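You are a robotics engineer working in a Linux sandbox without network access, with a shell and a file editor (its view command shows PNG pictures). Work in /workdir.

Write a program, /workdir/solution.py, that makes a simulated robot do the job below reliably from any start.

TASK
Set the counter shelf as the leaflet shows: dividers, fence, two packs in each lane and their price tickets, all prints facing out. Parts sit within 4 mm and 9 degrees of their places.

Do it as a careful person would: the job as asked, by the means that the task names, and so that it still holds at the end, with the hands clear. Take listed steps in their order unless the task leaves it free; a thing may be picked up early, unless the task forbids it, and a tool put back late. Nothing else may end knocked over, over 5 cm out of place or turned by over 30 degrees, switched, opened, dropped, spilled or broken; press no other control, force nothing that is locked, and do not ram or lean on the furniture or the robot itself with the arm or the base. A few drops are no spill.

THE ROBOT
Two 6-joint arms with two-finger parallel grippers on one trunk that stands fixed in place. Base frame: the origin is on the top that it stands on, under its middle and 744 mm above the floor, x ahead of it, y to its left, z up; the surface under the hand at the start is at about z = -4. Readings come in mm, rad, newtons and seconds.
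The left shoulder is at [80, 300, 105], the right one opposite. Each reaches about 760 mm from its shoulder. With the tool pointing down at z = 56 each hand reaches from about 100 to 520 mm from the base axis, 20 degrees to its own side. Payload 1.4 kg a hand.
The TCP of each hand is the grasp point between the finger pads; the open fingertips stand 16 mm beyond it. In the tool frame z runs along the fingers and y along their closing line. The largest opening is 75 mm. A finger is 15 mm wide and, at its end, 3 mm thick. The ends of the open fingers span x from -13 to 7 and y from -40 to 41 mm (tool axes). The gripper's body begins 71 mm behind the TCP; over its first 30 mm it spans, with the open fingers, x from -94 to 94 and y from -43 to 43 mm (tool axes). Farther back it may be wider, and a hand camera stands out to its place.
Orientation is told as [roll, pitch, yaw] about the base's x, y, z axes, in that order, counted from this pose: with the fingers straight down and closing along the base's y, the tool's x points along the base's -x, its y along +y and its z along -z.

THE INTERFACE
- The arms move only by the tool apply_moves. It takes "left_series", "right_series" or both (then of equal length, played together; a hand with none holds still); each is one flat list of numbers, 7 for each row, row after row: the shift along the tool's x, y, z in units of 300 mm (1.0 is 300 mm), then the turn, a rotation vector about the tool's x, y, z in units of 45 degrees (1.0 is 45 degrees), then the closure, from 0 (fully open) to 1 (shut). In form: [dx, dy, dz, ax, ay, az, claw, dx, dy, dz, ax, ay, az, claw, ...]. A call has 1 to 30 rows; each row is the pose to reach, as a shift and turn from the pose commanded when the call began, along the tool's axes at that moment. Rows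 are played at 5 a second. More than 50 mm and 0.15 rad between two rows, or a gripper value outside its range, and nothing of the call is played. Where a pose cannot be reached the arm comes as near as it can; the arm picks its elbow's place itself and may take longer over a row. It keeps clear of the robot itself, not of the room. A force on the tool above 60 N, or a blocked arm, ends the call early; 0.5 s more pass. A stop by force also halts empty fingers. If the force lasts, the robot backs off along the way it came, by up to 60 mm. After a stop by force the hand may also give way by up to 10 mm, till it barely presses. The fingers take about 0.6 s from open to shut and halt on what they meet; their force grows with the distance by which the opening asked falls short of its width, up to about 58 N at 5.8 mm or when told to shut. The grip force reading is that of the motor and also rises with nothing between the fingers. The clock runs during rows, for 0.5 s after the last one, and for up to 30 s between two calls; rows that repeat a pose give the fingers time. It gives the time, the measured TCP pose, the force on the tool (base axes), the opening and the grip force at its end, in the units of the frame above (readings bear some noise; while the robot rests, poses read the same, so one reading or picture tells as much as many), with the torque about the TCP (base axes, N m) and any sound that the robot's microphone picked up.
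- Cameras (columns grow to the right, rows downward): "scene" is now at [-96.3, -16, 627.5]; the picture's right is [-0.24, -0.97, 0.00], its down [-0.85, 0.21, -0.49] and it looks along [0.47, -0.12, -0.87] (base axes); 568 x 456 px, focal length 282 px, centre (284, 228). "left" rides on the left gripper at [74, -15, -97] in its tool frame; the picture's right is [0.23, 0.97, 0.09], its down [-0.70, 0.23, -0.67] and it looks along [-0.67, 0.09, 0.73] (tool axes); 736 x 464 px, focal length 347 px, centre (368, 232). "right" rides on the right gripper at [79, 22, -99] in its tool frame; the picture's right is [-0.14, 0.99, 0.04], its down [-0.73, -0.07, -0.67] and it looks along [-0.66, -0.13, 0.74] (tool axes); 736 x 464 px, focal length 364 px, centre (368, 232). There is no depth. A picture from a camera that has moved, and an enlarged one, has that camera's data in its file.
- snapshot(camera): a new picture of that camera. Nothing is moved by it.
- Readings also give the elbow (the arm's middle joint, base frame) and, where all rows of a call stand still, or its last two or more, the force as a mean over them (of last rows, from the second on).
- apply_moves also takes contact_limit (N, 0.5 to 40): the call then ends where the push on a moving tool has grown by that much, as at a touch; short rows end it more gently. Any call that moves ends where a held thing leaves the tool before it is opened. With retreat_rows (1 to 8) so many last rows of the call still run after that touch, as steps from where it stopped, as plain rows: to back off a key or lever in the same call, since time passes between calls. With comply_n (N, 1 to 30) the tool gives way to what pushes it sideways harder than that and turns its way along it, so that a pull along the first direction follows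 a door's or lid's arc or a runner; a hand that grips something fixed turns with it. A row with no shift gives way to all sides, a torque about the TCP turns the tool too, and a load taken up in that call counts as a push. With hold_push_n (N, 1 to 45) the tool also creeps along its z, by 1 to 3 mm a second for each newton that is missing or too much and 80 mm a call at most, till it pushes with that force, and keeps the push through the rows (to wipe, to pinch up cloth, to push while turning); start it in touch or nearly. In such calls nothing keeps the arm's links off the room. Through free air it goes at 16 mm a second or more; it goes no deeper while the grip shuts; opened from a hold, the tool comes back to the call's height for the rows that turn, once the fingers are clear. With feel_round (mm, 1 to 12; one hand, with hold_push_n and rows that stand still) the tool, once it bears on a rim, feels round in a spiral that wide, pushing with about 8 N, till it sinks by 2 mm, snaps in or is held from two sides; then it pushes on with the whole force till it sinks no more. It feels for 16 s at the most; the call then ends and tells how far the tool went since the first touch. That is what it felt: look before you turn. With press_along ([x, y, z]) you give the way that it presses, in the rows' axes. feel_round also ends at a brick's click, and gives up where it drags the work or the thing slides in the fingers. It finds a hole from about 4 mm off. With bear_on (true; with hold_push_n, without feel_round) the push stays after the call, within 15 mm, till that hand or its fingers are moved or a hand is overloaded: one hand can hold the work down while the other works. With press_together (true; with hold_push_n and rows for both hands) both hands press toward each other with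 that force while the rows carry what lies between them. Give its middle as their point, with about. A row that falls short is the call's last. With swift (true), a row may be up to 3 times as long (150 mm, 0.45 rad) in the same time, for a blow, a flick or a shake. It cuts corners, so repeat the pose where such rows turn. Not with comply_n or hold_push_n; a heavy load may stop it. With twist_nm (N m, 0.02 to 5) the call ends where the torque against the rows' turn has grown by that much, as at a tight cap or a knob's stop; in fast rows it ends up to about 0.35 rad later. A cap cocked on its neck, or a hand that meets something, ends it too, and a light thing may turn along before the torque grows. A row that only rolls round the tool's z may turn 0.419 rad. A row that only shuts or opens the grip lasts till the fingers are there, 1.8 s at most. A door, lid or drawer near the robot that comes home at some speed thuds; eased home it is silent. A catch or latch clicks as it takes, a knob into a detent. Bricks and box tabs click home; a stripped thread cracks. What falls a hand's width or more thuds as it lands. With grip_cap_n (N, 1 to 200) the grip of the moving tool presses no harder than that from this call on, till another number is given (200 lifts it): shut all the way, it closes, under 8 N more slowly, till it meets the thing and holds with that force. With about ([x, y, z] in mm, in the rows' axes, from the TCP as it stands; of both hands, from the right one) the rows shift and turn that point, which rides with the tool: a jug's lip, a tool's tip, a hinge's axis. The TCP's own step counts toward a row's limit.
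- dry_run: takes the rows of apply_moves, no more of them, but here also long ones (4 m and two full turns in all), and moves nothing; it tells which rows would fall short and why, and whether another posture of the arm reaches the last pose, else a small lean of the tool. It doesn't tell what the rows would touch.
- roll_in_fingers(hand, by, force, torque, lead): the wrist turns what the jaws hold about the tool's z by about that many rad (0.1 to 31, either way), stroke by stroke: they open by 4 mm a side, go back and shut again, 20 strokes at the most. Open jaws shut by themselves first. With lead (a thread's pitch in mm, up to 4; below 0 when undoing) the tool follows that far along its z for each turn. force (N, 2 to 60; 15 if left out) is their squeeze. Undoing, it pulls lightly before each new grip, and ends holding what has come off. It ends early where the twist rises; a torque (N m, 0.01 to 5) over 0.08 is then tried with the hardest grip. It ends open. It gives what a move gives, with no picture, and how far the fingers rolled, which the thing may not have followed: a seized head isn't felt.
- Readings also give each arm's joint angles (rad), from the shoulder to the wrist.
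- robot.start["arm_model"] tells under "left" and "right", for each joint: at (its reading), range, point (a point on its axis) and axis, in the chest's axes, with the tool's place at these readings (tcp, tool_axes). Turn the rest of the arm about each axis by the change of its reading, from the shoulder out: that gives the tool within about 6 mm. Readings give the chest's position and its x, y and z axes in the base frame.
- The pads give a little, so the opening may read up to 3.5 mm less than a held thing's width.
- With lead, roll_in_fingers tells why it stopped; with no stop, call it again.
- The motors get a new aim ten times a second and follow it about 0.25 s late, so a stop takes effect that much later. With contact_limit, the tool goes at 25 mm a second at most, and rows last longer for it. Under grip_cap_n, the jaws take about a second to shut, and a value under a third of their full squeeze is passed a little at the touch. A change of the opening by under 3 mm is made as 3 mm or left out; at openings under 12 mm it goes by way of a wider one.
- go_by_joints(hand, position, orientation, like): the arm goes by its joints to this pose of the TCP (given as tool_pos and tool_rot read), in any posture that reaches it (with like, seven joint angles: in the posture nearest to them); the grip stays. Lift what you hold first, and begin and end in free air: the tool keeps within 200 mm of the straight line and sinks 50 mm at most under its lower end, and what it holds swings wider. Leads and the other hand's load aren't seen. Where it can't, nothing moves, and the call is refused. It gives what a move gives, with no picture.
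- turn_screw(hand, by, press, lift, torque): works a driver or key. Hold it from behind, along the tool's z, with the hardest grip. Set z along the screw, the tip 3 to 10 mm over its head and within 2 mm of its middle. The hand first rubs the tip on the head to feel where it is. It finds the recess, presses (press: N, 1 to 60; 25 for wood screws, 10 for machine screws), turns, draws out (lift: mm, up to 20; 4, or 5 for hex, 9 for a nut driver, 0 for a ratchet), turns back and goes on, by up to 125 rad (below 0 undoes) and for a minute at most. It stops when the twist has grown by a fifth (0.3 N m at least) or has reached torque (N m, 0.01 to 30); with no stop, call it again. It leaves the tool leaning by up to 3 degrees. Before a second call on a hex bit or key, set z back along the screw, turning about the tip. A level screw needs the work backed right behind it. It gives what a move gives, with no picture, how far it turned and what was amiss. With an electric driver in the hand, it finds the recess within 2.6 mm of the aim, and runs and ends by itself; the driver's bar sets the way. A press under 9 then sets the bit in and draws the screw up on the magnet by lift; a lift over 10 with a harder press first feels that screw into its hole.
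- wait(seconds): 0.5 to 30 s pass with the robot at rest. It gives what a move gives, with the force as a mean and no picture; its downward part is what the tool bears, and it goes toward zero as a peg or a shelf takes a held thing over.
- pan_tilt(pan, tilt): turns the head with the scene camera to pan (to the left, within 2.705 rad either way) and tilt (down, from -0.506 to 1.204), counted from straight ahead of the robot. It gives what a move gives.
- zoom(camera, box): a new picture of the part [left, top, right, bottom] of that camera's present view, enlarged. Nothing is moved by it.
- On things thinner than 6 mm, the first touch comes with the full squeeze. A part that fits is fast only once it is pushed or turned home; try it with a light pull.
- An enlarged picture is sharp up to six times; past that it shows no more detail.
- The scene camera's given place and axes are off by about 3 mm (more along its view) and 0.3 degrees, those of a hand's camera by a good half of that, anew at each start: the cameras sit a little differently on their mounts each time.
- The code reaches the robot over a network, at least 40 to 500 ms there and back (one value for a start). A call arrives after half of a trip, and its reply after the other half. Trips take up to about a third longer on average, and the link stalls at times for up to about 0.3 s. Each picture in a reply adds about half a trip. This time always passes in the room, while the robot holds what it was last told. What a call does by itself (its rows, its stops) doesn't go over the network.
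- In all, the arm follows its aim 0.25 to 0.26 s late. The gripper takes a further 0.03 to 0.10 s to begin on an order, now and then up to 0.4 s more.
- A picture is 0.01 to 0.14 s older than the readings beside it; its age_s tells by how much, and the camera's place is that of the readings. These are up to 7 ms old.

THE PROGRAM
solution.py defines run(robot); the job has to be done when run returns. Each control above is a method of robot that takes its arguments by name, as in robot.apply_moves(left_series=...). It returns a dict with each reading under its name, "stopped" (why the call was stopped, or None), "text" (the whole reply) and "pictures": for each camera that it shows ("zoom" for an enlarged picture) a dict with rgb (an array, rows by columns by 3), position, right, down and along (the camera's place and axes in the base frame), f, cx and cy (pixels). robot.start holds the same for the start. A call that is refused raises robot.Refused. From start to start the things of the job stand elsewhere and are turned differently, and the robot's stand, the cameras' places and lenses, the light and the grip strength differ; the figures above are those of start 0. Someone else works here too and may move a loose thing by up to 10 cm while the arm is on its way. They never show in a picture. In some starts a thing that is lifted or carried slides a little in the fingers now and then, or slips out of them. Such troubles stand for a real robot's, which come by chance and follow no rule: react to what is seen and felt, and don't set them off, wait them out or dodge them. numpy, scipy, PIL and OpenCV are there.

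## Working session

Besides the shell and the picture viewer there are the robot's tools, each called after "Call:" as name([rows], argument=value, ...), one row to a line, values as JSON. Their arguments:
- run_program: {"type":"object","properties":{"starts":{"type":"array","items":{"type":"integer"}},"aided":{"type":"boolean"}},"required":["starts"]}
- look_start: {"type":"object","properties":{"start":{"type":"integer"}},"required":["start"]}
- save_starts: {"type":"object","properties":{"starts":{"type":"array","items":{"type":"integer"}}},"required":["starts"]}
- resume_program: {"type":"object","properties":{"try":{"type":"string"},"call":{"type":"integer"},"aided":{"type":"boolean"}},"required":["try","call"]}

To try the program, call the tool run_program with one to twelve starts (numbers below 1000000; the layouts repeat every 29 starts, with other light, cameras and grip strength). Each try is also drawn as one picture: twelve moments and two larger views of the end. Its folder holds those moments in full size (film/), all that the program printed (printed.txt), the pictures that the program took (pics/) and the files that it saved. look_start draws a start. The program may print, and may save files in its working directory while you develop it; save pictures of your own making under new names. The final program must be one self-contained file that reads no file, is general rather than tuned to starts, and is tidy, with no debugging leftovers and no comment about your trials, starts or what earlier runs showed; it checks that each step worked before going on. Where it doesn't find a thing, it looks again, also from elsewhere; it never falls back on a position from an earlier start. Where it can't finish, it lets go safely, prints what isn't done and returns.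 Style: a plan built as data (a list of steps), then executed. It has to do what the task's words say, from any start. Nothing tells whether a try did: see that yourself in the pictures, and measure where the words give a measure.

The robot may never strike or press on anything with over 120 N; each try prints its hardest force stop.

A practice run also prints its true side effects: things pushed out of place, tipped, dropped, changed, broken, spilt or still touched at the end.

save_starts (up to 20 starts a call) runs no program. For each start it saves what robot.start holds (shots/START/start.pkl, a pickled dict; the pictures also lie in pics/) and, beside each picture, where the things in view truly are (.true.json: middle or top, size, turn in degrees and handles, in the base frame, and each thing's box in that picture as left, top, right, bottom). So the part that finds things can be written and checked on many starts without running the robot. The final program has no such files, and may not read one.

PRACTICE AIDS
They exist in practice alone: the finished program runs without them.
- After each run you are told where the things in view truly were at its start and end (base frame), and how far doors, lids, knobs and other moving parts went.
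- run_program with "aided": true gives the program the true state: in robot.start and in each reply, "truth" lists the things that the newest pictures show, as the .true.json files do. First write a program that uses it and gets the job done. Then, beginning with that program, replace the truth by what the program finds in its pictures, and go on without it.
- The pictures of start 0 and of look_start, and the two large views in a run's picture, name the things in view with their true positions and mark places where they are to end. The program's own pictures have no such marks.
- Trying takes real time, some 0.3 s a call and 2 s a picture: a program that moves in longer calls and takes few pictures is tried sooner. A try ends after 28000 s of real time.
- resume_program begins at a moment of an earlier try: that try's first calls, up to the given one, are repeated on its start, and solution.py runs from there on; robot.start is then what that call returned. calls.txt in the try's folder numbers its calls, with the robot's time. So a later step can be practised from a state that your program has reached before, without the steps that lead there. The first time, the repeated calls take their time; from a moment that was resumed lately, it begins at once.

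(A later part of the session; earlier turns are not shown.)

```bash
cd /workdir && cat src/80_job.py src/45_world.py exp/dbg.py
```

```text
# ---------------------------------------------------------------------------
# The plan
# ---------------------------------------------------------------------------

# How far off its place a part may seem: distance and angle, with room for the cameras' errors.
TOLERANCE = (2.8, math.radians(6))


@dataclass(eq=False)
class Step:
    """One part to be put at (x, y) of the shelf, turned by yaw."""
    kind: str
    colour: str
    x: float
    y: float
    yaw: float = 0.0

    def __str__(self):
        return f"{self.colour or ''} {self.kind}".strip()

    def candidates(self, world):
        return [part for part in world.parts if str(part) == str(self)]

    def seat(self, part):
        """The part's pose in the shelf's frame."""
        return pose(np.array([self.x, self.y, SEAT_LEVEL]) * part.scale + UP * part.half[2], rot_z(self.yaw))

    def met_by(self, part):
        return str(part) == str(self) and part.seat is not None and any(
            np.all(np.less(gap(part.seat @ turn, self.seat(part)), TOLERANCE)) for turn in part.likenesses)

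    def is_done(self, world):
        return any(map(self.met_by, world.parts))


def build_plan(lanes):
    """The leaflet's steps. In each row the low packs go first, so that the fingers find room beside the others."""
    lane_x = {colour: (lane - 1.5) * LANE_PITCH for lane, colour in enumerate(lanes)}
    plan = [Step("divider", None, x, DIVIDER_Y, math.pi / 2) for x in (-LANE_PITCH, 0, LANE_PITCH)]
    plan += [Step("fence", None, 0, FENCE_Y)]
    plan += [Step("pack", colour, lane_x[colour], y) for y in (BACK_ROW_Y, FRONT_ROW_Y)
             for colour in sorted(lanes, key=PACK_HEIGHT.get)]
    return plan + [Step("ticket", colour, lane_x[colour], TICKET_Y) for colour in lanes]


def advance(worker, step, plan):
    """Make one move toward the step's end."""
    world, arms = worker.world, worker.rig.arms
    worker.watch_shelf()
    if worker.held is None:
        parts = [part for part in step.candidates(world) if not any(each.met_by(part) for each in plan)]
        if all(part.at is None for part in parts) or world.missing:
            worker.survey()
        parts = [part for part in parts if part.at is not None]
        if not parts:
            raise Setback(f"no {step} is to be seen")
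        worker.check_facing(parts[0])
        move = choose_move(world, arms, parts, step.seat(parts[0]))
        if move is None:
            raise Setback(f"no way is found to bring the {step} to its place")
        if move.arm.sightings < 5:
            return worker.calibrate(move.arm)
        worker.take(move)
        worker.watch_shelf()
    else:
        move = choose_move(world, arms, [worker.move.part], step.seat(worker.move.part), worker.move)
        if move is None:
            raise Setback(f"no way is found to set the {step} down")
    worker.leave(move)


def carry_out(worker, step, plan):
    setbacks = 0
    for _ in range(12):
        if step.is_done(worker.world) or setbacks >= 4:
            break
        try:
            advance(worker, step, plan)
        except Setback as setback:
            print(f"Setback: {setback}.")
            setbacks += 1
            worker.back_off()
    return step.is_done(worker.world)


def run(robot):
    worker = Worker(robot)
    worker.rig.wake()
    for arm in worker.rig.arms:
        q = worker.rig.aim[arm]
        worker.rig.travel(arm, [q, np.array([q[0], q[1] - 0.4, 1.25, 1.3, 0, q[5]]), PARKED])
    worker.survey()
    plan = build_plan(worker.world.lanes)
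    for step in plan:
        if not carry_out(worker, step, plan) and worker.held is not None:
            break
    for arm in worker.rig.arms:
        worker.go(arm, PARKED)


# ---------------------------------------------------------------------------
# What is known of the table
# ---------------------------------------------------------------------------

# The least merit of a find, and how far from the shelf it is looked for.
SOUGHT = {"pack": (0.6, 700), "sign": (0.3, 800), "fence": (0.45, 500), "divider": (0.55, 480), "ticket": (0.55, 500)}
CLUTTER_CELLS, CLUTTER_HEIGHT = 10, 45.0


class World:
    def __init__(self):
        self.shelf, self.leaflet, self.sign, self.lanes = Thing("shelf"), Thing("leaflet"), Thing("sign"), None
        self.parts = [Thing("divider") for _ in range(3)] + [Thing("fence")]
        self.parts += [Thing(kind, colour) for kind in ("pack", "pack", "ticket") for colour in COLOURS]
        self.walls = self.clutter = Boxes()
        self.bare, self.taken, self.racks = (np.zeros(GRID.shape[:2], bool) for _ in range(3))

    @property
    def known(self):
        return [thing for thing in (self.shelf, self.leaflet, self.sign, *self.parts) if thing.at is not None]

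    @property
    def missing(self):
        return [part for part in self.parts if part.at is None]

    @property
    def loose(self):
        return [part for part in self.parts if part.at is not None and part.seat is None]

    @property
    def loose_plates(self):
        return [part for part in self.loose if part.kind != "pack"]

    def scenery(self):
        """All known things as one shape."""
        rows, count = [], 0
        for thing in self.known:
            rows.append(thing.shape.placed_rows(thing.at, thing.scale))
            rows[-1][:, 12] += count * (rows[-1][:, 12] >= 0)
            count += len(thing.shape.body)
        return Shape(bodies(self.known), np.vstack(rows))

    def balance(self, view):
        """Set the view's white by the table."""
        points = level(TABLE, 10)[10:32, 25:80].reshape(-1, 3)
        view.balance(points[view.sees(points, bodies(self.parts))])
        return view

    def move_shelf(self, at):
        self.shelf.at = at
        for part in self.parts:
            if part.seat is not None:
                part.at = at @ part.seat

    def seat_of(self, at):
        """This pose in the shelf's frame, or None if it lies outside the shelf."""
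        seat = inverse(self.shelf.at) @ at
        return seat if np.all(np.abs(seat[:2, 3]) < self.shelf.half[:2]) else None

    def put(self, part, at):
        """Note where a part rests; with None, that it is in a hand or lost."""
        part.at, part.seat = at, None if at is None else self.seat_of(at)

    def free_poses(self, part):
        """Poses in which the part can stand on bare table, each with the space that is left round it."""
        free = ndimage.binary_closing(self.bare, iterations=2) & ~self.taken
        space = CELL * ndimage.distance_transform_edt(free & ~shadow(bodies(self.known, [part]) + self.clutter, TABLE))
        spots, out = GRID[::8, ::8][space[::8, ::8] > 10], []
        outline = np.array([(x, y, 0) for x in np.linspace(-1, 1, 9) for y in (-1, 1)]) * part.half
        for turn in map(rot_z, np.arange(12) * math.pi / 6):
            cells = (spots[:, None] + (outline @ turn.T)[:, :2] - GRID[0, 0]) / CELL
            left = ndimage.map_coordinates(space, cells.transpose(2, 0, 1), order=0).min(axis=1)
            good, left, chosen = spots[left > 10], left[left > 10], set()
            stretch = [np.abs(np.linalg.norm(good - base[:2], axis=1) - 300) for base in ARM_BASE.values()]
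            for awkward in (*stretch, np.maximum(*stretch)):
                order = np.argsort(awkward / 100 + 25 / left)
                chosen.update(order[apart(good[order], 60, 8)])
            out += [(pose((*good[k], TABLE + part.half[2]), turn), left[k]) for k in chosen]
        return out

    def take_in_fixtures(self, view, overview):
        """Find the shelf, the leaflet and the walls, as far as they are not known."""
        if self.shelf.at is None:
            fit = find_shelf(view, self.shelf, (self.shelf.scale,) if self.lanes else (0.93, 0.97, 1.01, 1.05, 1.09))
            if fit:
                self.move_shelf(fit.at)
                for thing in (self.shelf, self.sign, *self.parts):
                    thing.scale = fit.scale
        if self.shelf.at is not None and not self.lanes:
            leaflet, self.lanes = find_leaflet(view, overview, self.shelf)
            if leaflet:
                self.leaflet = leaflet
                self.walls = find_walls(overview, leaflet, bodies(self.known))

    def take_in_parts(self, view):
        """Find in this view what is missing, and note which way the parts face and where the table is bare."""
        wanted = self.missing
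        for kind, (least, radius) in SOUGHT.items():
            region = ~shadow(self.walls, TABLE) & (np.linalg.norm(GRID - self.shelf.at[:2, 3], axis=-1) < radius)
            self.seek(view, kind, least, region)
            fellows = [plate for plate in self.loose_plates if plate.kind == kind]
            self.seek(view, kind, least, shadow(bodies(fellows).grown(90), TABLE) if fellows else region)
        self.note_facing(view, wanted)
        self.note_table(view)

    def seek(self, view, kind, least, region):
        wanted = [each for each in (self.sign, *self.parts) if each.kind == kind and each.at is None]
        foot = TABLE + RACK_FLOOR * self.shelf.scale * (kind != "pack")
        finds = [(*find, colour) for colour, thing in {each.colour: each for each in wanted}.items()
                 for find in find_parts(view, thing, foot, self.known, region)]
        for merit, hue, at, colour in sorted(finds, key=lambda find: -find[0]):
            thing = next((each for each in wanted if each.colour == colour and each.at is None), None)
            if thing and merit > least and self.could_be(thing, at, hue):
                for plate in self.loose_plates if kind == "pack" else ():
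                    if plate.body().clearance(thing.body(at), 9)[0] < 1:
                        plate.at = plate.hue = None
                thing.at, thing.hue, thing.front = at, hue, 0.0

    def could_be(self, thing, at, hue):
        """Whether there is room for the thing here, and its hue goes with those of its kind."""
        for other in self.parts:
            if thing.colour and other.kind == thing.kind and other.hue is not None:
                order = np.sign(COLOURS.index(thing.colour) - COLOURS.index(other.colour))
                if order * (hue - other.hue) < 6 if order else abs(hue - other.hue) > 9:
                    return False
        others = bodies(self.known, self.loose_plates if thing.kind == "pack" else ())
        return thing.body(at).clearance(others + self.walls, 9)[0] > (4 if thing.kind == "divider" else -4)

    def note_facing(self, view, parts):
        for part in parts:
            if part.kind in PRINTED_STRIPS and part.at is not None:
                part.front += front_evidence(view, part, part.at, bodies(self.known, [part]))
                if part.front < 0:
                    self.put(part, part.at @ HALF_TURN)
                    part.front = -part.front

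    def note_table(self, view):
        points = level(TABLE + 10)
        hidden = shadow(bodies(self.known).grown(6) + view.blockers, TABLE + 10, view.eye)
        seen = view.shows(points) & ~hidden & ~shadow(self.walls.grown(25), TABLE) & (GRID[..., 0] > 40)
        seen &= np.linalg.norm(GRID - view.eye[:2], axis=-1) < 1.6 * view.eye[2]
        _, saturation, brightness = view.tint(points)
        self.taken |= seen & ndimage.binary_opening((saturation > 0.3) | (brightness < 0.3))
        self.bare |= seen & (saturation < 0.2) & (ndimage.morphological_gradient(brightness, 2) < 0.1)
        self.bare |= shadow(bodies(part for part in self.parts if part.kind == "pack").grown(8), TABLE)
        self.racks |= shadow(bodies(self.loose_plates).grown(60), TABLE)
        tiles = [mask.reshape(-1, CLUTTER_CELLS, mask.shape[1] // CLUTTER_CELLS, CLUTTER_CELLS).mean(axis=(1, 3))
                 for mask in (self.taken, self.racks)]
        side = CELL * CLUTTER_CELLS
        self.clutter = joined(boxes([(x, x + side), (y, y + side), (TABLE, TABLE + height)]) for (x, y), height in zip(
            GRID[::CLUTTER_CELLS, ::CLUTTER_CELLS][tiles[0] > 0.1],
            np.where(tiles[1] > 0, RACK_TOP * self.shelf.scale, CLUTTER_HEIGHT)[tiles[0] > 0.1]))


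# ---- debug layer (not in the final file)
import pickle, traceback, time
np.set_printoptions(precision=1, suppress=True, linewidth=220)
class D: w=None; t=0; n=0; truth=[]; fit=None; calls=0; last=None; limit=99; steps=0
def _wrap(cls,name,after):
    f=getattr(cls,name)
    def g(self,*a,**k):
        try: r=f(self,*a,**k)
        except Setback: after(self,'FAIL',*a,**k); raise
        after(self,r,*a,**k); return r
    setattr(cls,name,g)
def _p6(T): return np.r_[T[:3,3],np.degrees(vector_of(T[:3,:3]))]
def _say(*a):
    with open('log.txt','a') as f: _print(f'{D.t:6.0f} c{D.calls}',*a,file=f)
_print=print
def print(*a,**k): _say('PRINT',*a)
_KIND={'shelf divider':'divider','front fence':'fence','tape pack':'red pack','crayon box':'yellow pack','chalk box':'blue pack','glue stick pack':'orange pack'}
class _Spy:
    def __init__(s,r): s._r=r; s.start=r.start; s.Refused=r.Refused
    def __getattr__(s,n):
        f=getattr(s._r,n)
        def g(*a,**k):
            D.calls+=1; r=f(*a,**k)
            if r.get('truth'):
                D.truth=r['truth']
                with open('truth.txt','a') as o: _print(D.calls,__import__('json').dumps(r['truth']),file=o)
            if r.get('stopped'): _say('STOPPED',r['stopped'])
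            for line in r.get('text','').splitlines():
                if any(w in line.lower() for w in ('sound','thud','click','heard')): _say('SOUND',line[:200])
            return r
        return g
def _judge(robot):
    seen=[]
    w=D.w.world; rig=D.w.rig
    for part in ([(85,120),(-70,-55),(20,50)],[(85,120),(-190,-60),(20,50)],[(-160,160),(-80,80),(0,130)]):
        rig.close_view(boxes(part).placed(w.shelf.at,w.shelf.scale)); t=D.truth
        for x in (t['things'] if isinstance(t,dict) else t):
            if not any(x['name']==y['name'] and np.allclose(x.get('centre',0),y.get('centre',0),atol=2) for y in seen): seen.append(x)
    sh=[x for x in seen if x['name']=='counter shelf']
    if not sh: return
    sh=sh[0]; k=sh['size'][0]/285.6; S=pose((*sh['centre'][:2],sh['foot_top_z'][0]),rot_z(math.radians(sh['yaw']))); out=[]; good=0
    for st in build_plan(w.lanes):
        name=(st.colour+' ' if st.colour else '')+st.kind; best=None
        for x in seen:
            if _KIND.get(x['name'],x['name'].replace(' price',''))==name:
                d=apply(inverse(S),x['centre'])-np.array([st.x*k,st.y*k,15*k+x['size'][2]/2]); a=(x['yaw']-sh['yaw']+180)%360-180
                if st.kind=='divider': a=(a+90)%180-90
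                if best is None or np.linalg.norm(d)<np.linalg.norm(best[0]): best=(d,a,x['tilt'])
        ok=best is not None and np.linalg.norm(best[0])<3.6 and abs(best[1])<8 and best[2]<8; good+=ok
        _say('JUDGE',name,best,ok)
        if not ok and len(out)<2: out.append(f'{name} {best and (best[0].round(1).tolist(),*best[1:])}')
    _print('judge',good,out[:5])
def _shot(fit,tag):
    D.n+=1
    for k,v in enumerate(fit.views):
        im=v.rgb.copy(); P,W,B=fit.edges(v)
        if len(P):
            _,o,c=v.edge_offsets(P,W,B,2); g=c*np.exp(-(o/1.2)**2)>.4
            for u,ok in zip(v.pixels(P),g): cv2.circle(im,tuple(map(int,u*16)),12,(0,255,0) if ok else (255,0,255),-1,cv2.LINE_AA,4)
        cv2.imwrite(f'f{D.n:03d}{tag}{k}.jpg',im[:,:,::-1],[1,80])
    return f'#{D.n} s{fit.support:.2f}/{fit.seen}'
def _set(s,r,*a,**k): D.fit=s
_wrap(Fit,'refine',_set)
def _read(s,r,*a): D.t=r['time']; D.last=r
_wrap(Rig,'read',_read)
def _init(s,r,*a): D.w=s
_wrap(Worker,'__init__',_init)
_wrap(Arm,'locate',lambda s,r,*a:_say('  locate',s.hand[0],r,_shot(D.fit,'loc') if not r or s.sightings<6 else f's{D.fit.support:.2f}/{D.fit.seen}',D.fit.change[:6]*[1,1,1,57,57,57]))
_wrap(Worker,'look_at_shelf',lambda s,r,*a:_say('  shelf',_shot(D.fit,'sh'),D.fit.change[:6]*[1,1,1,57,57,57]))
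_wrap(Worker,'watch_shelf',lambda s,r,*a:(r=='FAIL' or D.fit.support<.65 or np.abs(D.fit.change[:2]).max()>.6) and _say('  watch',_shot(D.fit,'w'),D.fit.change[[0,1,5]]*[1,1,57]))
_wrap(Worker,'refit',lambda s,r,p,*a,**k:_say('  refit',p,r,_shot(D.fit,'re'),D.fit.change[:6]*[1,1,1,57,57,57],f'front {p.front:.1f}',p.seat is not None and _p6(p.seat)))
def _hold(s,r,*a,**k):
    m=s.move; T=m.arm.tool(m.arm.q)@s.held
    _say('  hold',_shot(D.fit,'ho'),_p6(s.held@m.grip.tool),'foot-target',_p6(inverse(m.target.at@pose(-UP*m.part.half[2]))@T@pose(-UP*m.part.half[2])),'F',D.last[m.arm.hand+'_force'])
_wrap(Worker,'check_hold',_hold)
_wrap(Rig,'glide',lambda s,r,arm,P:_say('  glide',len(P),'off',(arm.tool(arm.q)-arm.tool(P[-1]))[:3,3],'trim',s.trim[arm]))
_wrap(Rig,'open_to',lambda s,r,arm,o,*a:_say('  open',round(o,1),arm.opening,D.last[arm.hand+'_grasp_force']))
_wrap(Worker,'survey',lambda s,r,*a:_say('survey missing',[str(p) for p in s.world.missing]))
_wrap(Worker,'search',lambda s,r,*a:_say('search missing',[str(p) for p in s.world.missing]))
_choose=choose_move
def choose_move(world,arms,parts,*a,**k):
    m=_choose(world,arms,parts,*a,**k); D.n+=1
    pickle.dump(_plain((world,arms,parts,a)),open(f'state{D.n:03d}.pkl','wb')) if m is None else 0
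    _say('MOVE',parts[0],m and (m.arm.hand,'shelf' if m.target.seat is not None else 'relay',round(float(m.cost),1),m.source and m.source.at[:2,3].round().tolist(),m.target.at[:2,3].round().tolist(),'z',m.grip.tool[:3,2].round(2).tolist(),'y',m.grip.tool[:3,1].round().tolist()))
    return m
def _plain(o):
    if isinstance(o,(World,Arm,Thing,Boxes,Shape)): return {'__c':type(o).__name__,'__id':id(o),**{k:_plain(v) for k,v in vars(o).items()}}
    if isinstance(o,(list,tuple)): return [_plain(v) for v in o]
    return o
_carry=carry_out
class _Stop(BaseException): pass
def carry_out(worker,step,*a):
    if D.steps>=D.limit: raise _Stop
    D.steps+=1; r=_carry(worker,step,*a); _say('STEP',step.kind,step.colour,r); return r
_run=run
def run(robot):
    spy=_Spy(robot)
    try: _run(spy)
    except _Stop: pass
    except Exception: traceback.print_exc(file=__import__('sys').stdout,limit=-3); _say(traceback.format_exc())
    for a in D.w.rig.arms: _say(a.hand,a.errors*np.repeat([1000,1,1000,1,1000],[8,3,3,3,3]))
    _print('cpu',round(time.process_time()),'calls',D.calls)
    if D.truth:
        _judge(robot); robot.pan_tilt(pan=2.6,tilt=-.5)
```

```bash
cd /workdir && cat src/20_shapes.py src/22_things.py src/24_body.py
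```

```text
# ---------------------------------------------------------------------------
# Boxes and shapes
# ---------------------------------------------------------------------------

SIGNS = np.array([(a, b, c) for a in (-1, 1) for b in (-1, 1) for c in (-1, 1)], float)
# By how many pixels a picture may misplace one point of an edge, and an edge as a whole.
POINT_NOISE, EDGE_NOISE = 0.55, 0.45


class Boxes:
    """Oriented boxes: their centres, their axes (as columns) and their half sizes."""

    def __init__(self, centres=(), axes=(), halves=()):
        self.centres, self.halves = np.reshape(centres, (-1, 3)), np.reshape(halves, (-1, 3))
        self.axes = np.reshape(axes, (-1, 3, 3))

    def __len__(self):
        return len(self.centres)

    def __getitem__(self, which):
        return Boxes(self.centres[which], self.axes[which], self.halves[which])

    def __add__(self, other):
        return joined([self, other])

    def placed(self, at, scale=1.0):
        """The boxes at a pose, or at each pose of a stack in turn."""
        at = np.reshape(at, (-1, 1, 4, 4))
        centres = (at[..., :3, :3] @ (self.centres * scale)[..., None])[..., 0] + at[..., :3, 3]
        return Boxes(centres, at[..., :3, :3] @ self.axes, np.tile(self.halves * scale, (len(at), 1)))

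    def grown(self, by):
        return Boxes(self.centres, self.axes, self.halves + by)

    def corners(self):
        return self.centres[:, None] + np.einsum("nij,nkj->nki", self.axes, SIGNS * self.halves[:, None])

    def hide(self, eye, points):
        """Whether the line of sight from the eye to each point passes through each box."""
        start = np.einsum("ni,nij->jn", eye - self.centres, self.axes)
        enter, leave = 0.0, 1.0
        for k in range(3):
            rate = 1 / ((points - eye) @ self.axes[:, :, k].T + 1e-9)
            middle, half = -start[k] * rate, self.halves[:, k] * np.abs(rate)
            enter, leave = np.maximum(enter, middle - half), np.minimum(leave, middle + half)
        return enter < leave

    def clearance(self, other, enough):
        """How far each box is from the nearest of the others, up to `enough`; below 0 it overlaps."""
        spans = [np.einsum("nij,nj->ni", np.abs(each.axes), each.halves) for each in (self, other)]
        near = True
        for k in range(3):
            near &= (np.abs(self.centres[:, k, None] - other.centres[:, k])
                     < spans[0][:, k, None] + spans[1][:, k] + enough)
        mine, theirs = np.nonzero(near)
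        a, b = self.axes[mine].transpose(0, 2, 1), other.axes[theirs].transpose(0, 2, 1)
        ways = np.concatenate([a, b, unit(np.cross(a[:, :, None], b[:, None]).reshape(-1, 9, 3) + 1e-6)], axis=1)
        apart_by = (np.abs(ways @ (self.centres[mine] - other.centres[theirs])[..., None])
                    - np.abs(ways @ self.axes[mine]) @ self.halves[mine][..., None]
                    - np.abs(ways @ other.axes[theirs]) @ other.halves[theirs][..., None])
        out = np.full(len(self), float(enough))
        np.minimum.at(out, mine, apart_by.max(axis=(1, 2), initial=-1e9))
        return out


def joined(sets):
    sets = [Boxes(), *sets]
    return Boxes(*(np.concatenate([getattr(each, name) for each in sets]) for name in ("centres", "axes", "halves")))


def boxes(*spans):
    """Boxes from their ranges in x, y and z."""
    spans = np.array(spans, float)
    return Boxes(spans.mean(axis=2), [np.eye(3)] * len(spans), np.ptp(spans, axis=2) / 2)


class Shape:
    """A body of boxes, and points along the edges that show in a picture.

    Each row has the point, the edge's direction, the direction in which the picture is brighter (zero if
    unknown), the normal of a face that must be in sight (or zero), the number of a box that does not hide it,
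    whether that face is round and shows an edge only where it turns away, and the point's weight in a fit.
    """

    def __init__(self, body=Boxes(), rows=np.zeros((0, 15)), spacing=2.5):
        self.body, self.rows, self.spacing = body, rows, spacing

    def edge(self, a, b, bright=(0, 0, 0), facing=(0, 0, 0), within=-1, contour=False):
        a, b = np.array(a, float), np.array(b, float)
        count = min(max(2, round(np.linalg.norm(b - a) / self.spacing)), 48)
        shares = (np.arange(count)[:, None] + 0.5) / count
        rest = [*unit(b - a), *bright, *facing, within, contour, 1 / (POINT_NOISE ** 2 + count * EDGE_NOISE ** 2)]
        self.rows = np.vstack([self.rows, np.hstack([a + shares * (b - a), np.tile(rest, (count, 1))])])

    def lines(self, scale):
        """The points and directions of the sharp edges."""
        return self.rows[self.rows[:, 13] == 0, :6] * np.repeat([scale, 1], 3)

    def placed_rows(self, at, scale):
        rows = self.rows.copy()
        rows[:, :3] = apply(at, rows[:, :3] * scale)
        rows[:, 3:12] = (rows[:, 3:12].reshape(-1, 3) @ at[:3, :3].T).reshape(-1, 9)
        return rows

    def in_sight(self, view, at, scale=1.0, blockers=Boxes(), border=3):
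        """The rows that this view shows, in the world's frame."""
        rows = self.placed_rows(at, scale)
        sight = unit(view.eye - rows[:, :3])
        along = np.einsum("ij,ij->i", sight, rows[:, 3:6])
        facing = np.einsum("ij,ij->i", unit(sight - along[:, None] * rows[:, 3:6]), rows[:, 9:12])
        turned = np.where(rows[:, 13], np.abs(facing) < 0.16, facing >= 0.15 * rows[:, 9:12].any(axis=1))
        rows = rows[turned & (np.abs(along) < 0.97) & view.shows(rows[:, :3], border)]
        own = self.body.placed(at, scale).grown(-0.05).hide(view.eye, rows[:, :3])
        rows = rows[~(own & (rows[:, 12:13] != np.arange(len(self.body)))).any(axis=1)]
        return rows[view.sees(rows[:, :3], blockers, border)]


# ---------------------------------------------------------------------------
# The things of the job
# ---------------------------------------------------------------------------
# Sizes are in mm at scale 1. Seen from its front, a thing's x runs to the right, y away
# and z up. A part's origin is its middle; the shelf's and the leaflet's lie on the table.

COLOURS = ("red", "orange", "yellow", "blue")
PACK_HEIGHT = {"red": 78, "orange": 90, "yellow": 94, "blue": 86}
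PLATE_SIZE = {"divider": (84, 4, 46), "fence": (270, 4, 34), "ticket": (46, 4, 34), "sign": (124.5, 3, 112)}
LANE_PITCH, SHELF_FLOOR, SEAT_LEVEL, SHELF_TOP, RACK_FLOOR, RACK_TOP = 68.0, 15.0, 16.0, 128.0, 6.0, 19.0
DIVIDER_Y, FENCE_Y, TICKET_Y, BACK_ROW_Y, FRONT_ROW_Y = 21.4, -28.6, -59.1, 43.5, 0.5
FENCE_STRIPE = ((10.1, 1), (14.4, -1))
LEAFLET_LEAN = math.radians(30)
HALF_TURN = pose(rotation=rot_z(math.pi))


def shelf_shape():
    shape = Shape(boxes([(-142.8, 142.8), (-69, 69), (3, SHELF_FLOOR)],
                        [(-139.5, 139.5), (65, 68.7), (SHELF_FLOOR, SHELF_TOP)]), spacing=3.5)

    def slot(x, y, half, top):
        shape.body += boxes([(x - half - 4.2, x + half + 4.2), (y - 6.6, y + 6.6), (SHELF_FLOOR, top)])
        own = len(shape.body) - 1
        for out, z, bright, lean, within in ((4.2, top, -1, 0, -1), (1.75, top, 1, 0, own), (0, top - 3.2, 1, 1, own)):
            a, b = half + out, 2.4 + out
            for side in (-1, 1):
                shape.edge((x - a, y + side * b, z), (x + a, y + side * b, z), (0, side * bright, lean),
                           (0, -0.8 * side * lean, 0.6 * lean), within)
                shape.edge((x + side * a, y - b, z), (x + side * a, y + b, z), (side * bright, 0, lean),
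                           (-0.8 * side * lean, 0, 0.6 * lean), within)

    slot(0, FENCE_Y, 135.8, 28.1)
    for lane in range(4):
        slot((lane - 1.5) * LANE_PITCH, TICKET_Y, 23.6, 25.1)
    shape.edge((-142.8, -69, SHELF_FLOOR), (142.8, -69, SHELF_FLOOR), (0, 1, 0), (0, -1, 0))
    for y in (65, 68.7):
        for z in (104.7, SHELF_TOP):
            shape.edge((-139.5, y, z), (139.5, y, z))
    for side in (-1, 1):
        shape.edge((-142.8, side * 69, 3), (142.8, side * 69, 3))
        for z in (3, SHELF_FLOOR):
            shape.edge((side * 142.8, -69, z), (side * 142.8, 69, z))
        for y in (65, 68.7):
            shape.edge((side * 139.5, y, 75), (side * 139.5, y, SHELF_TOP))
        shape.body += boxes([(side * 134, side * 138), (-21.9, 65), (SHELF_FLOOR, 50)])
        shape.body += boxes([(-2, 2), (0, 84), (-25, 0)]).placed(pose((side * 136, -21.9, 50), rot_x(0.28)))
        for x, bright in ((134, side), (138, -side)):
            shape.edge((side * x, -21.9, 50), (side * x, 65, 75), (bright, 0, 0))
            shape.edge((side * x, -21.9, 28), (side * x, -21.9, 50))
    for x in (-LANE_PITCH, 0, LANE_PITCH):
        shape.body += boxes([(x - 4.5, x + 4.5), (56, 65), (SHELF_FLOOR, 43)],
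                            [(x - 4.5, x + 4.5), (-21, -11), (SHELF_FLOOR, 28)])
    return shape


def leaflet_shape():
    shape = Shape(boxes([(-210, 210), (0.5, 3), (0, 300)]), spacing=6.0)
    for x in (-210, 210):
        shape.edge((x, 0, 0), (x, 0, 300))
    for x in (-201, -100.5, 0, 100.5, 201):
        shape.edge((x, 0, 7), (x, 0, 269.5))
    for half, z in ((210, 0), (201, 138.5), (201, 269.5), (210, 300)):
        shape.edge((-half, 0, z), (half, 0, z))
    return shape


def box_shape(size, rounding=0.0):
    """A box; one with rounded corners is white, and its top is brighter than what lies beside it."""
    half = np.array(size) / 2 - 0.15
    shape = Shape(Boxes((0, 0, 0), np.eye(3), half))
    for corner in SIGNS * half:
        for k in np.flatnonzero((corner < 0) & (half > rounding)):
            way = np.eye(3)[k]
            bright = (0, -np.sign(corner[1]) * (rounding > 0 and k == 0 and corner[2] > 0), 0)
            shape.edge(corner + way * rounding, corner + way * (2 * half[k] - rounding), bright)
    for corner, angle in itertools.product(SIGNS[SIGNS[:, 1] < 0], np.radians((9, 27, 45, 63, 81)) if rounding else ()):
        normal = corner * (math.cos(angle), 0, math.sin(angle))
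        point = corner * (half - (rounding, 0, rounding)) + rounding * normal
        shape.edge(point, point * (1, -1, 1), facing=normal, within=0, contour=True)
    return shape


class Thing:
    """A thing and what is known of it: its pose, its hue, how sure its facing is, its pose in the shelf."""

    def __init__(self, kind, colour=None, at=None, scale=1.0):
        self.kind, self.colour, self.at, self.scale = kind, colour, at, scale
        self.hue, self.front, self.seat = None, 0.0, None
        self.likenesses = (np.eye(4), HALF_TURN) if kind in ("divider", "fence") else (np.eye(4),)
        if kind in ("shelf", "leaflet"):
            self.shape = shelf_shape() if kind == "shelf" else leaflet_shape()
        else:
            self.shape = box_shape(PLATE_SIZE.get(kind) or (52, 38, PACK_HEIGHT[colour]), 8.5 * (kind == "divider"))
        if kind == "fence":
            for side, (z, bright) in itertools.product((-1, 1), FENCE_STRIPE):
                self.shape.edge((-134, 1.85 * side, z), (134, 1.85 * side, z), (0, 0, bright), (0, side, 0))

    def __str__(self):
        return f"{self.colour} {self.kind}" if self.colour in COLOURS else self.kind

    @property
    def half(self):
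        return self.shape.body.halves[0] * self.scale

    def body(self, at=None):
        return self.shape.body.placed(self.at if at is None else at, self.scale)


def bodies(things, but=()):
    return joined(thing.body() for thing in things if thing.at is not None and thing not in but)


# ---------------------------------------------------------------------------
# The robot's own body
# ---------------------------------------------------------------------------

FULL_OPENING = 75.0
# Slices of a finger from its tip on: range in z, back edge in x, thickness.
FINGER = (((9, 16), -10, 3), ((2, 9), -16, 4), ((-6, 2), -23, 5), ((-14, -6), -30, 6.5), ((-22, -14), -37, 10),
          ((-30, -22), -43, 14), ((-39, -30), -50, 18), ((-50, -39), -72, 23), ((-64, -50), -94, 24))
POLE = (boxes([(-46, 70), (-58, 58), (-20, 15)])
        + boxes([(-17, 17), (-17, 17), (0, 560)]).placed(pose((12, 0, 0), rot_y(-0.233))))


def gripper_body(opening, camera=None):
    """The gripper in the tool's frame; with the camera's place, also the camera on its stalk."""
    half = opening / 2
    spans = [[(back, 7), (side * half, side * (half + thick)), z] for z, back, thick in FINGER for side in (-1, 1)]
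    spans += [[(-94, 8), (-43, 43), (-90, -70)], [(-94, 8), (-half - 24, half + 24), (-76, -64)],
              [(-75, -13), (-31, 31), (-200, -88)]]
    if camera is not None:
        spans += [[(c - 17, c + 17) for c in camera + (8, 0, -8)],
                  [(-13, camera[0]), (min(0, camera[1]) - 7, max(0, camera[1]) + 7), (camera[2] - 18, camera[2])]]
    return boxes(*spans)


def stand_body(hand):
    return boxes([(-40, 40), (-102, 102), (-125, -88)]).placed(pose(ARM_BASE[hand]))


# The boxes of the links, each in the frame of the joint that carries it.
LINKS = boxes([(-42, 42), (-42, 42), (-88, -35)], [(-30, 55), (-45, 45), (-45, 35)],
              [(-30, 30), (-30, 30), (30, 230)], [(-36, 36), (-42, 42), (228, 300)],
              [(-90, 0), (-42, 42), (-25, 90)], [(-88, -32), (-28, 28), (90, 215)], [(-93, -27), (-40, 40), (212, 278)],
              [(-122, -30), (-33, 33), (30, 107)])
LINK_JOINTS = [0, 0, 1, 1, 2, 2, 2, 3]


def arm_body(hand, postures):
    """The links of an arm, without the gripper, in each of these postures."""
    frames = []
    for q in np.reshape(postures, (-1, 6)):
        joints, plane = chain(hand, q)[0], rot_z(q[0])
        frames.append([pose(joints[k], plane @ rot_y(q[1:k + 1].sum())) for k in range(4)])
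    frames = np.array(frames)[:, LINK_JOINTS]
    return Boxes((frames[..., :3, :3] @ LINKS.centres[..., None])[..., 0] + frames[..., :3, 3],
                 frames[..., :3, :3], np.tile(LINKS.halves, (len(frames), 1)))
```

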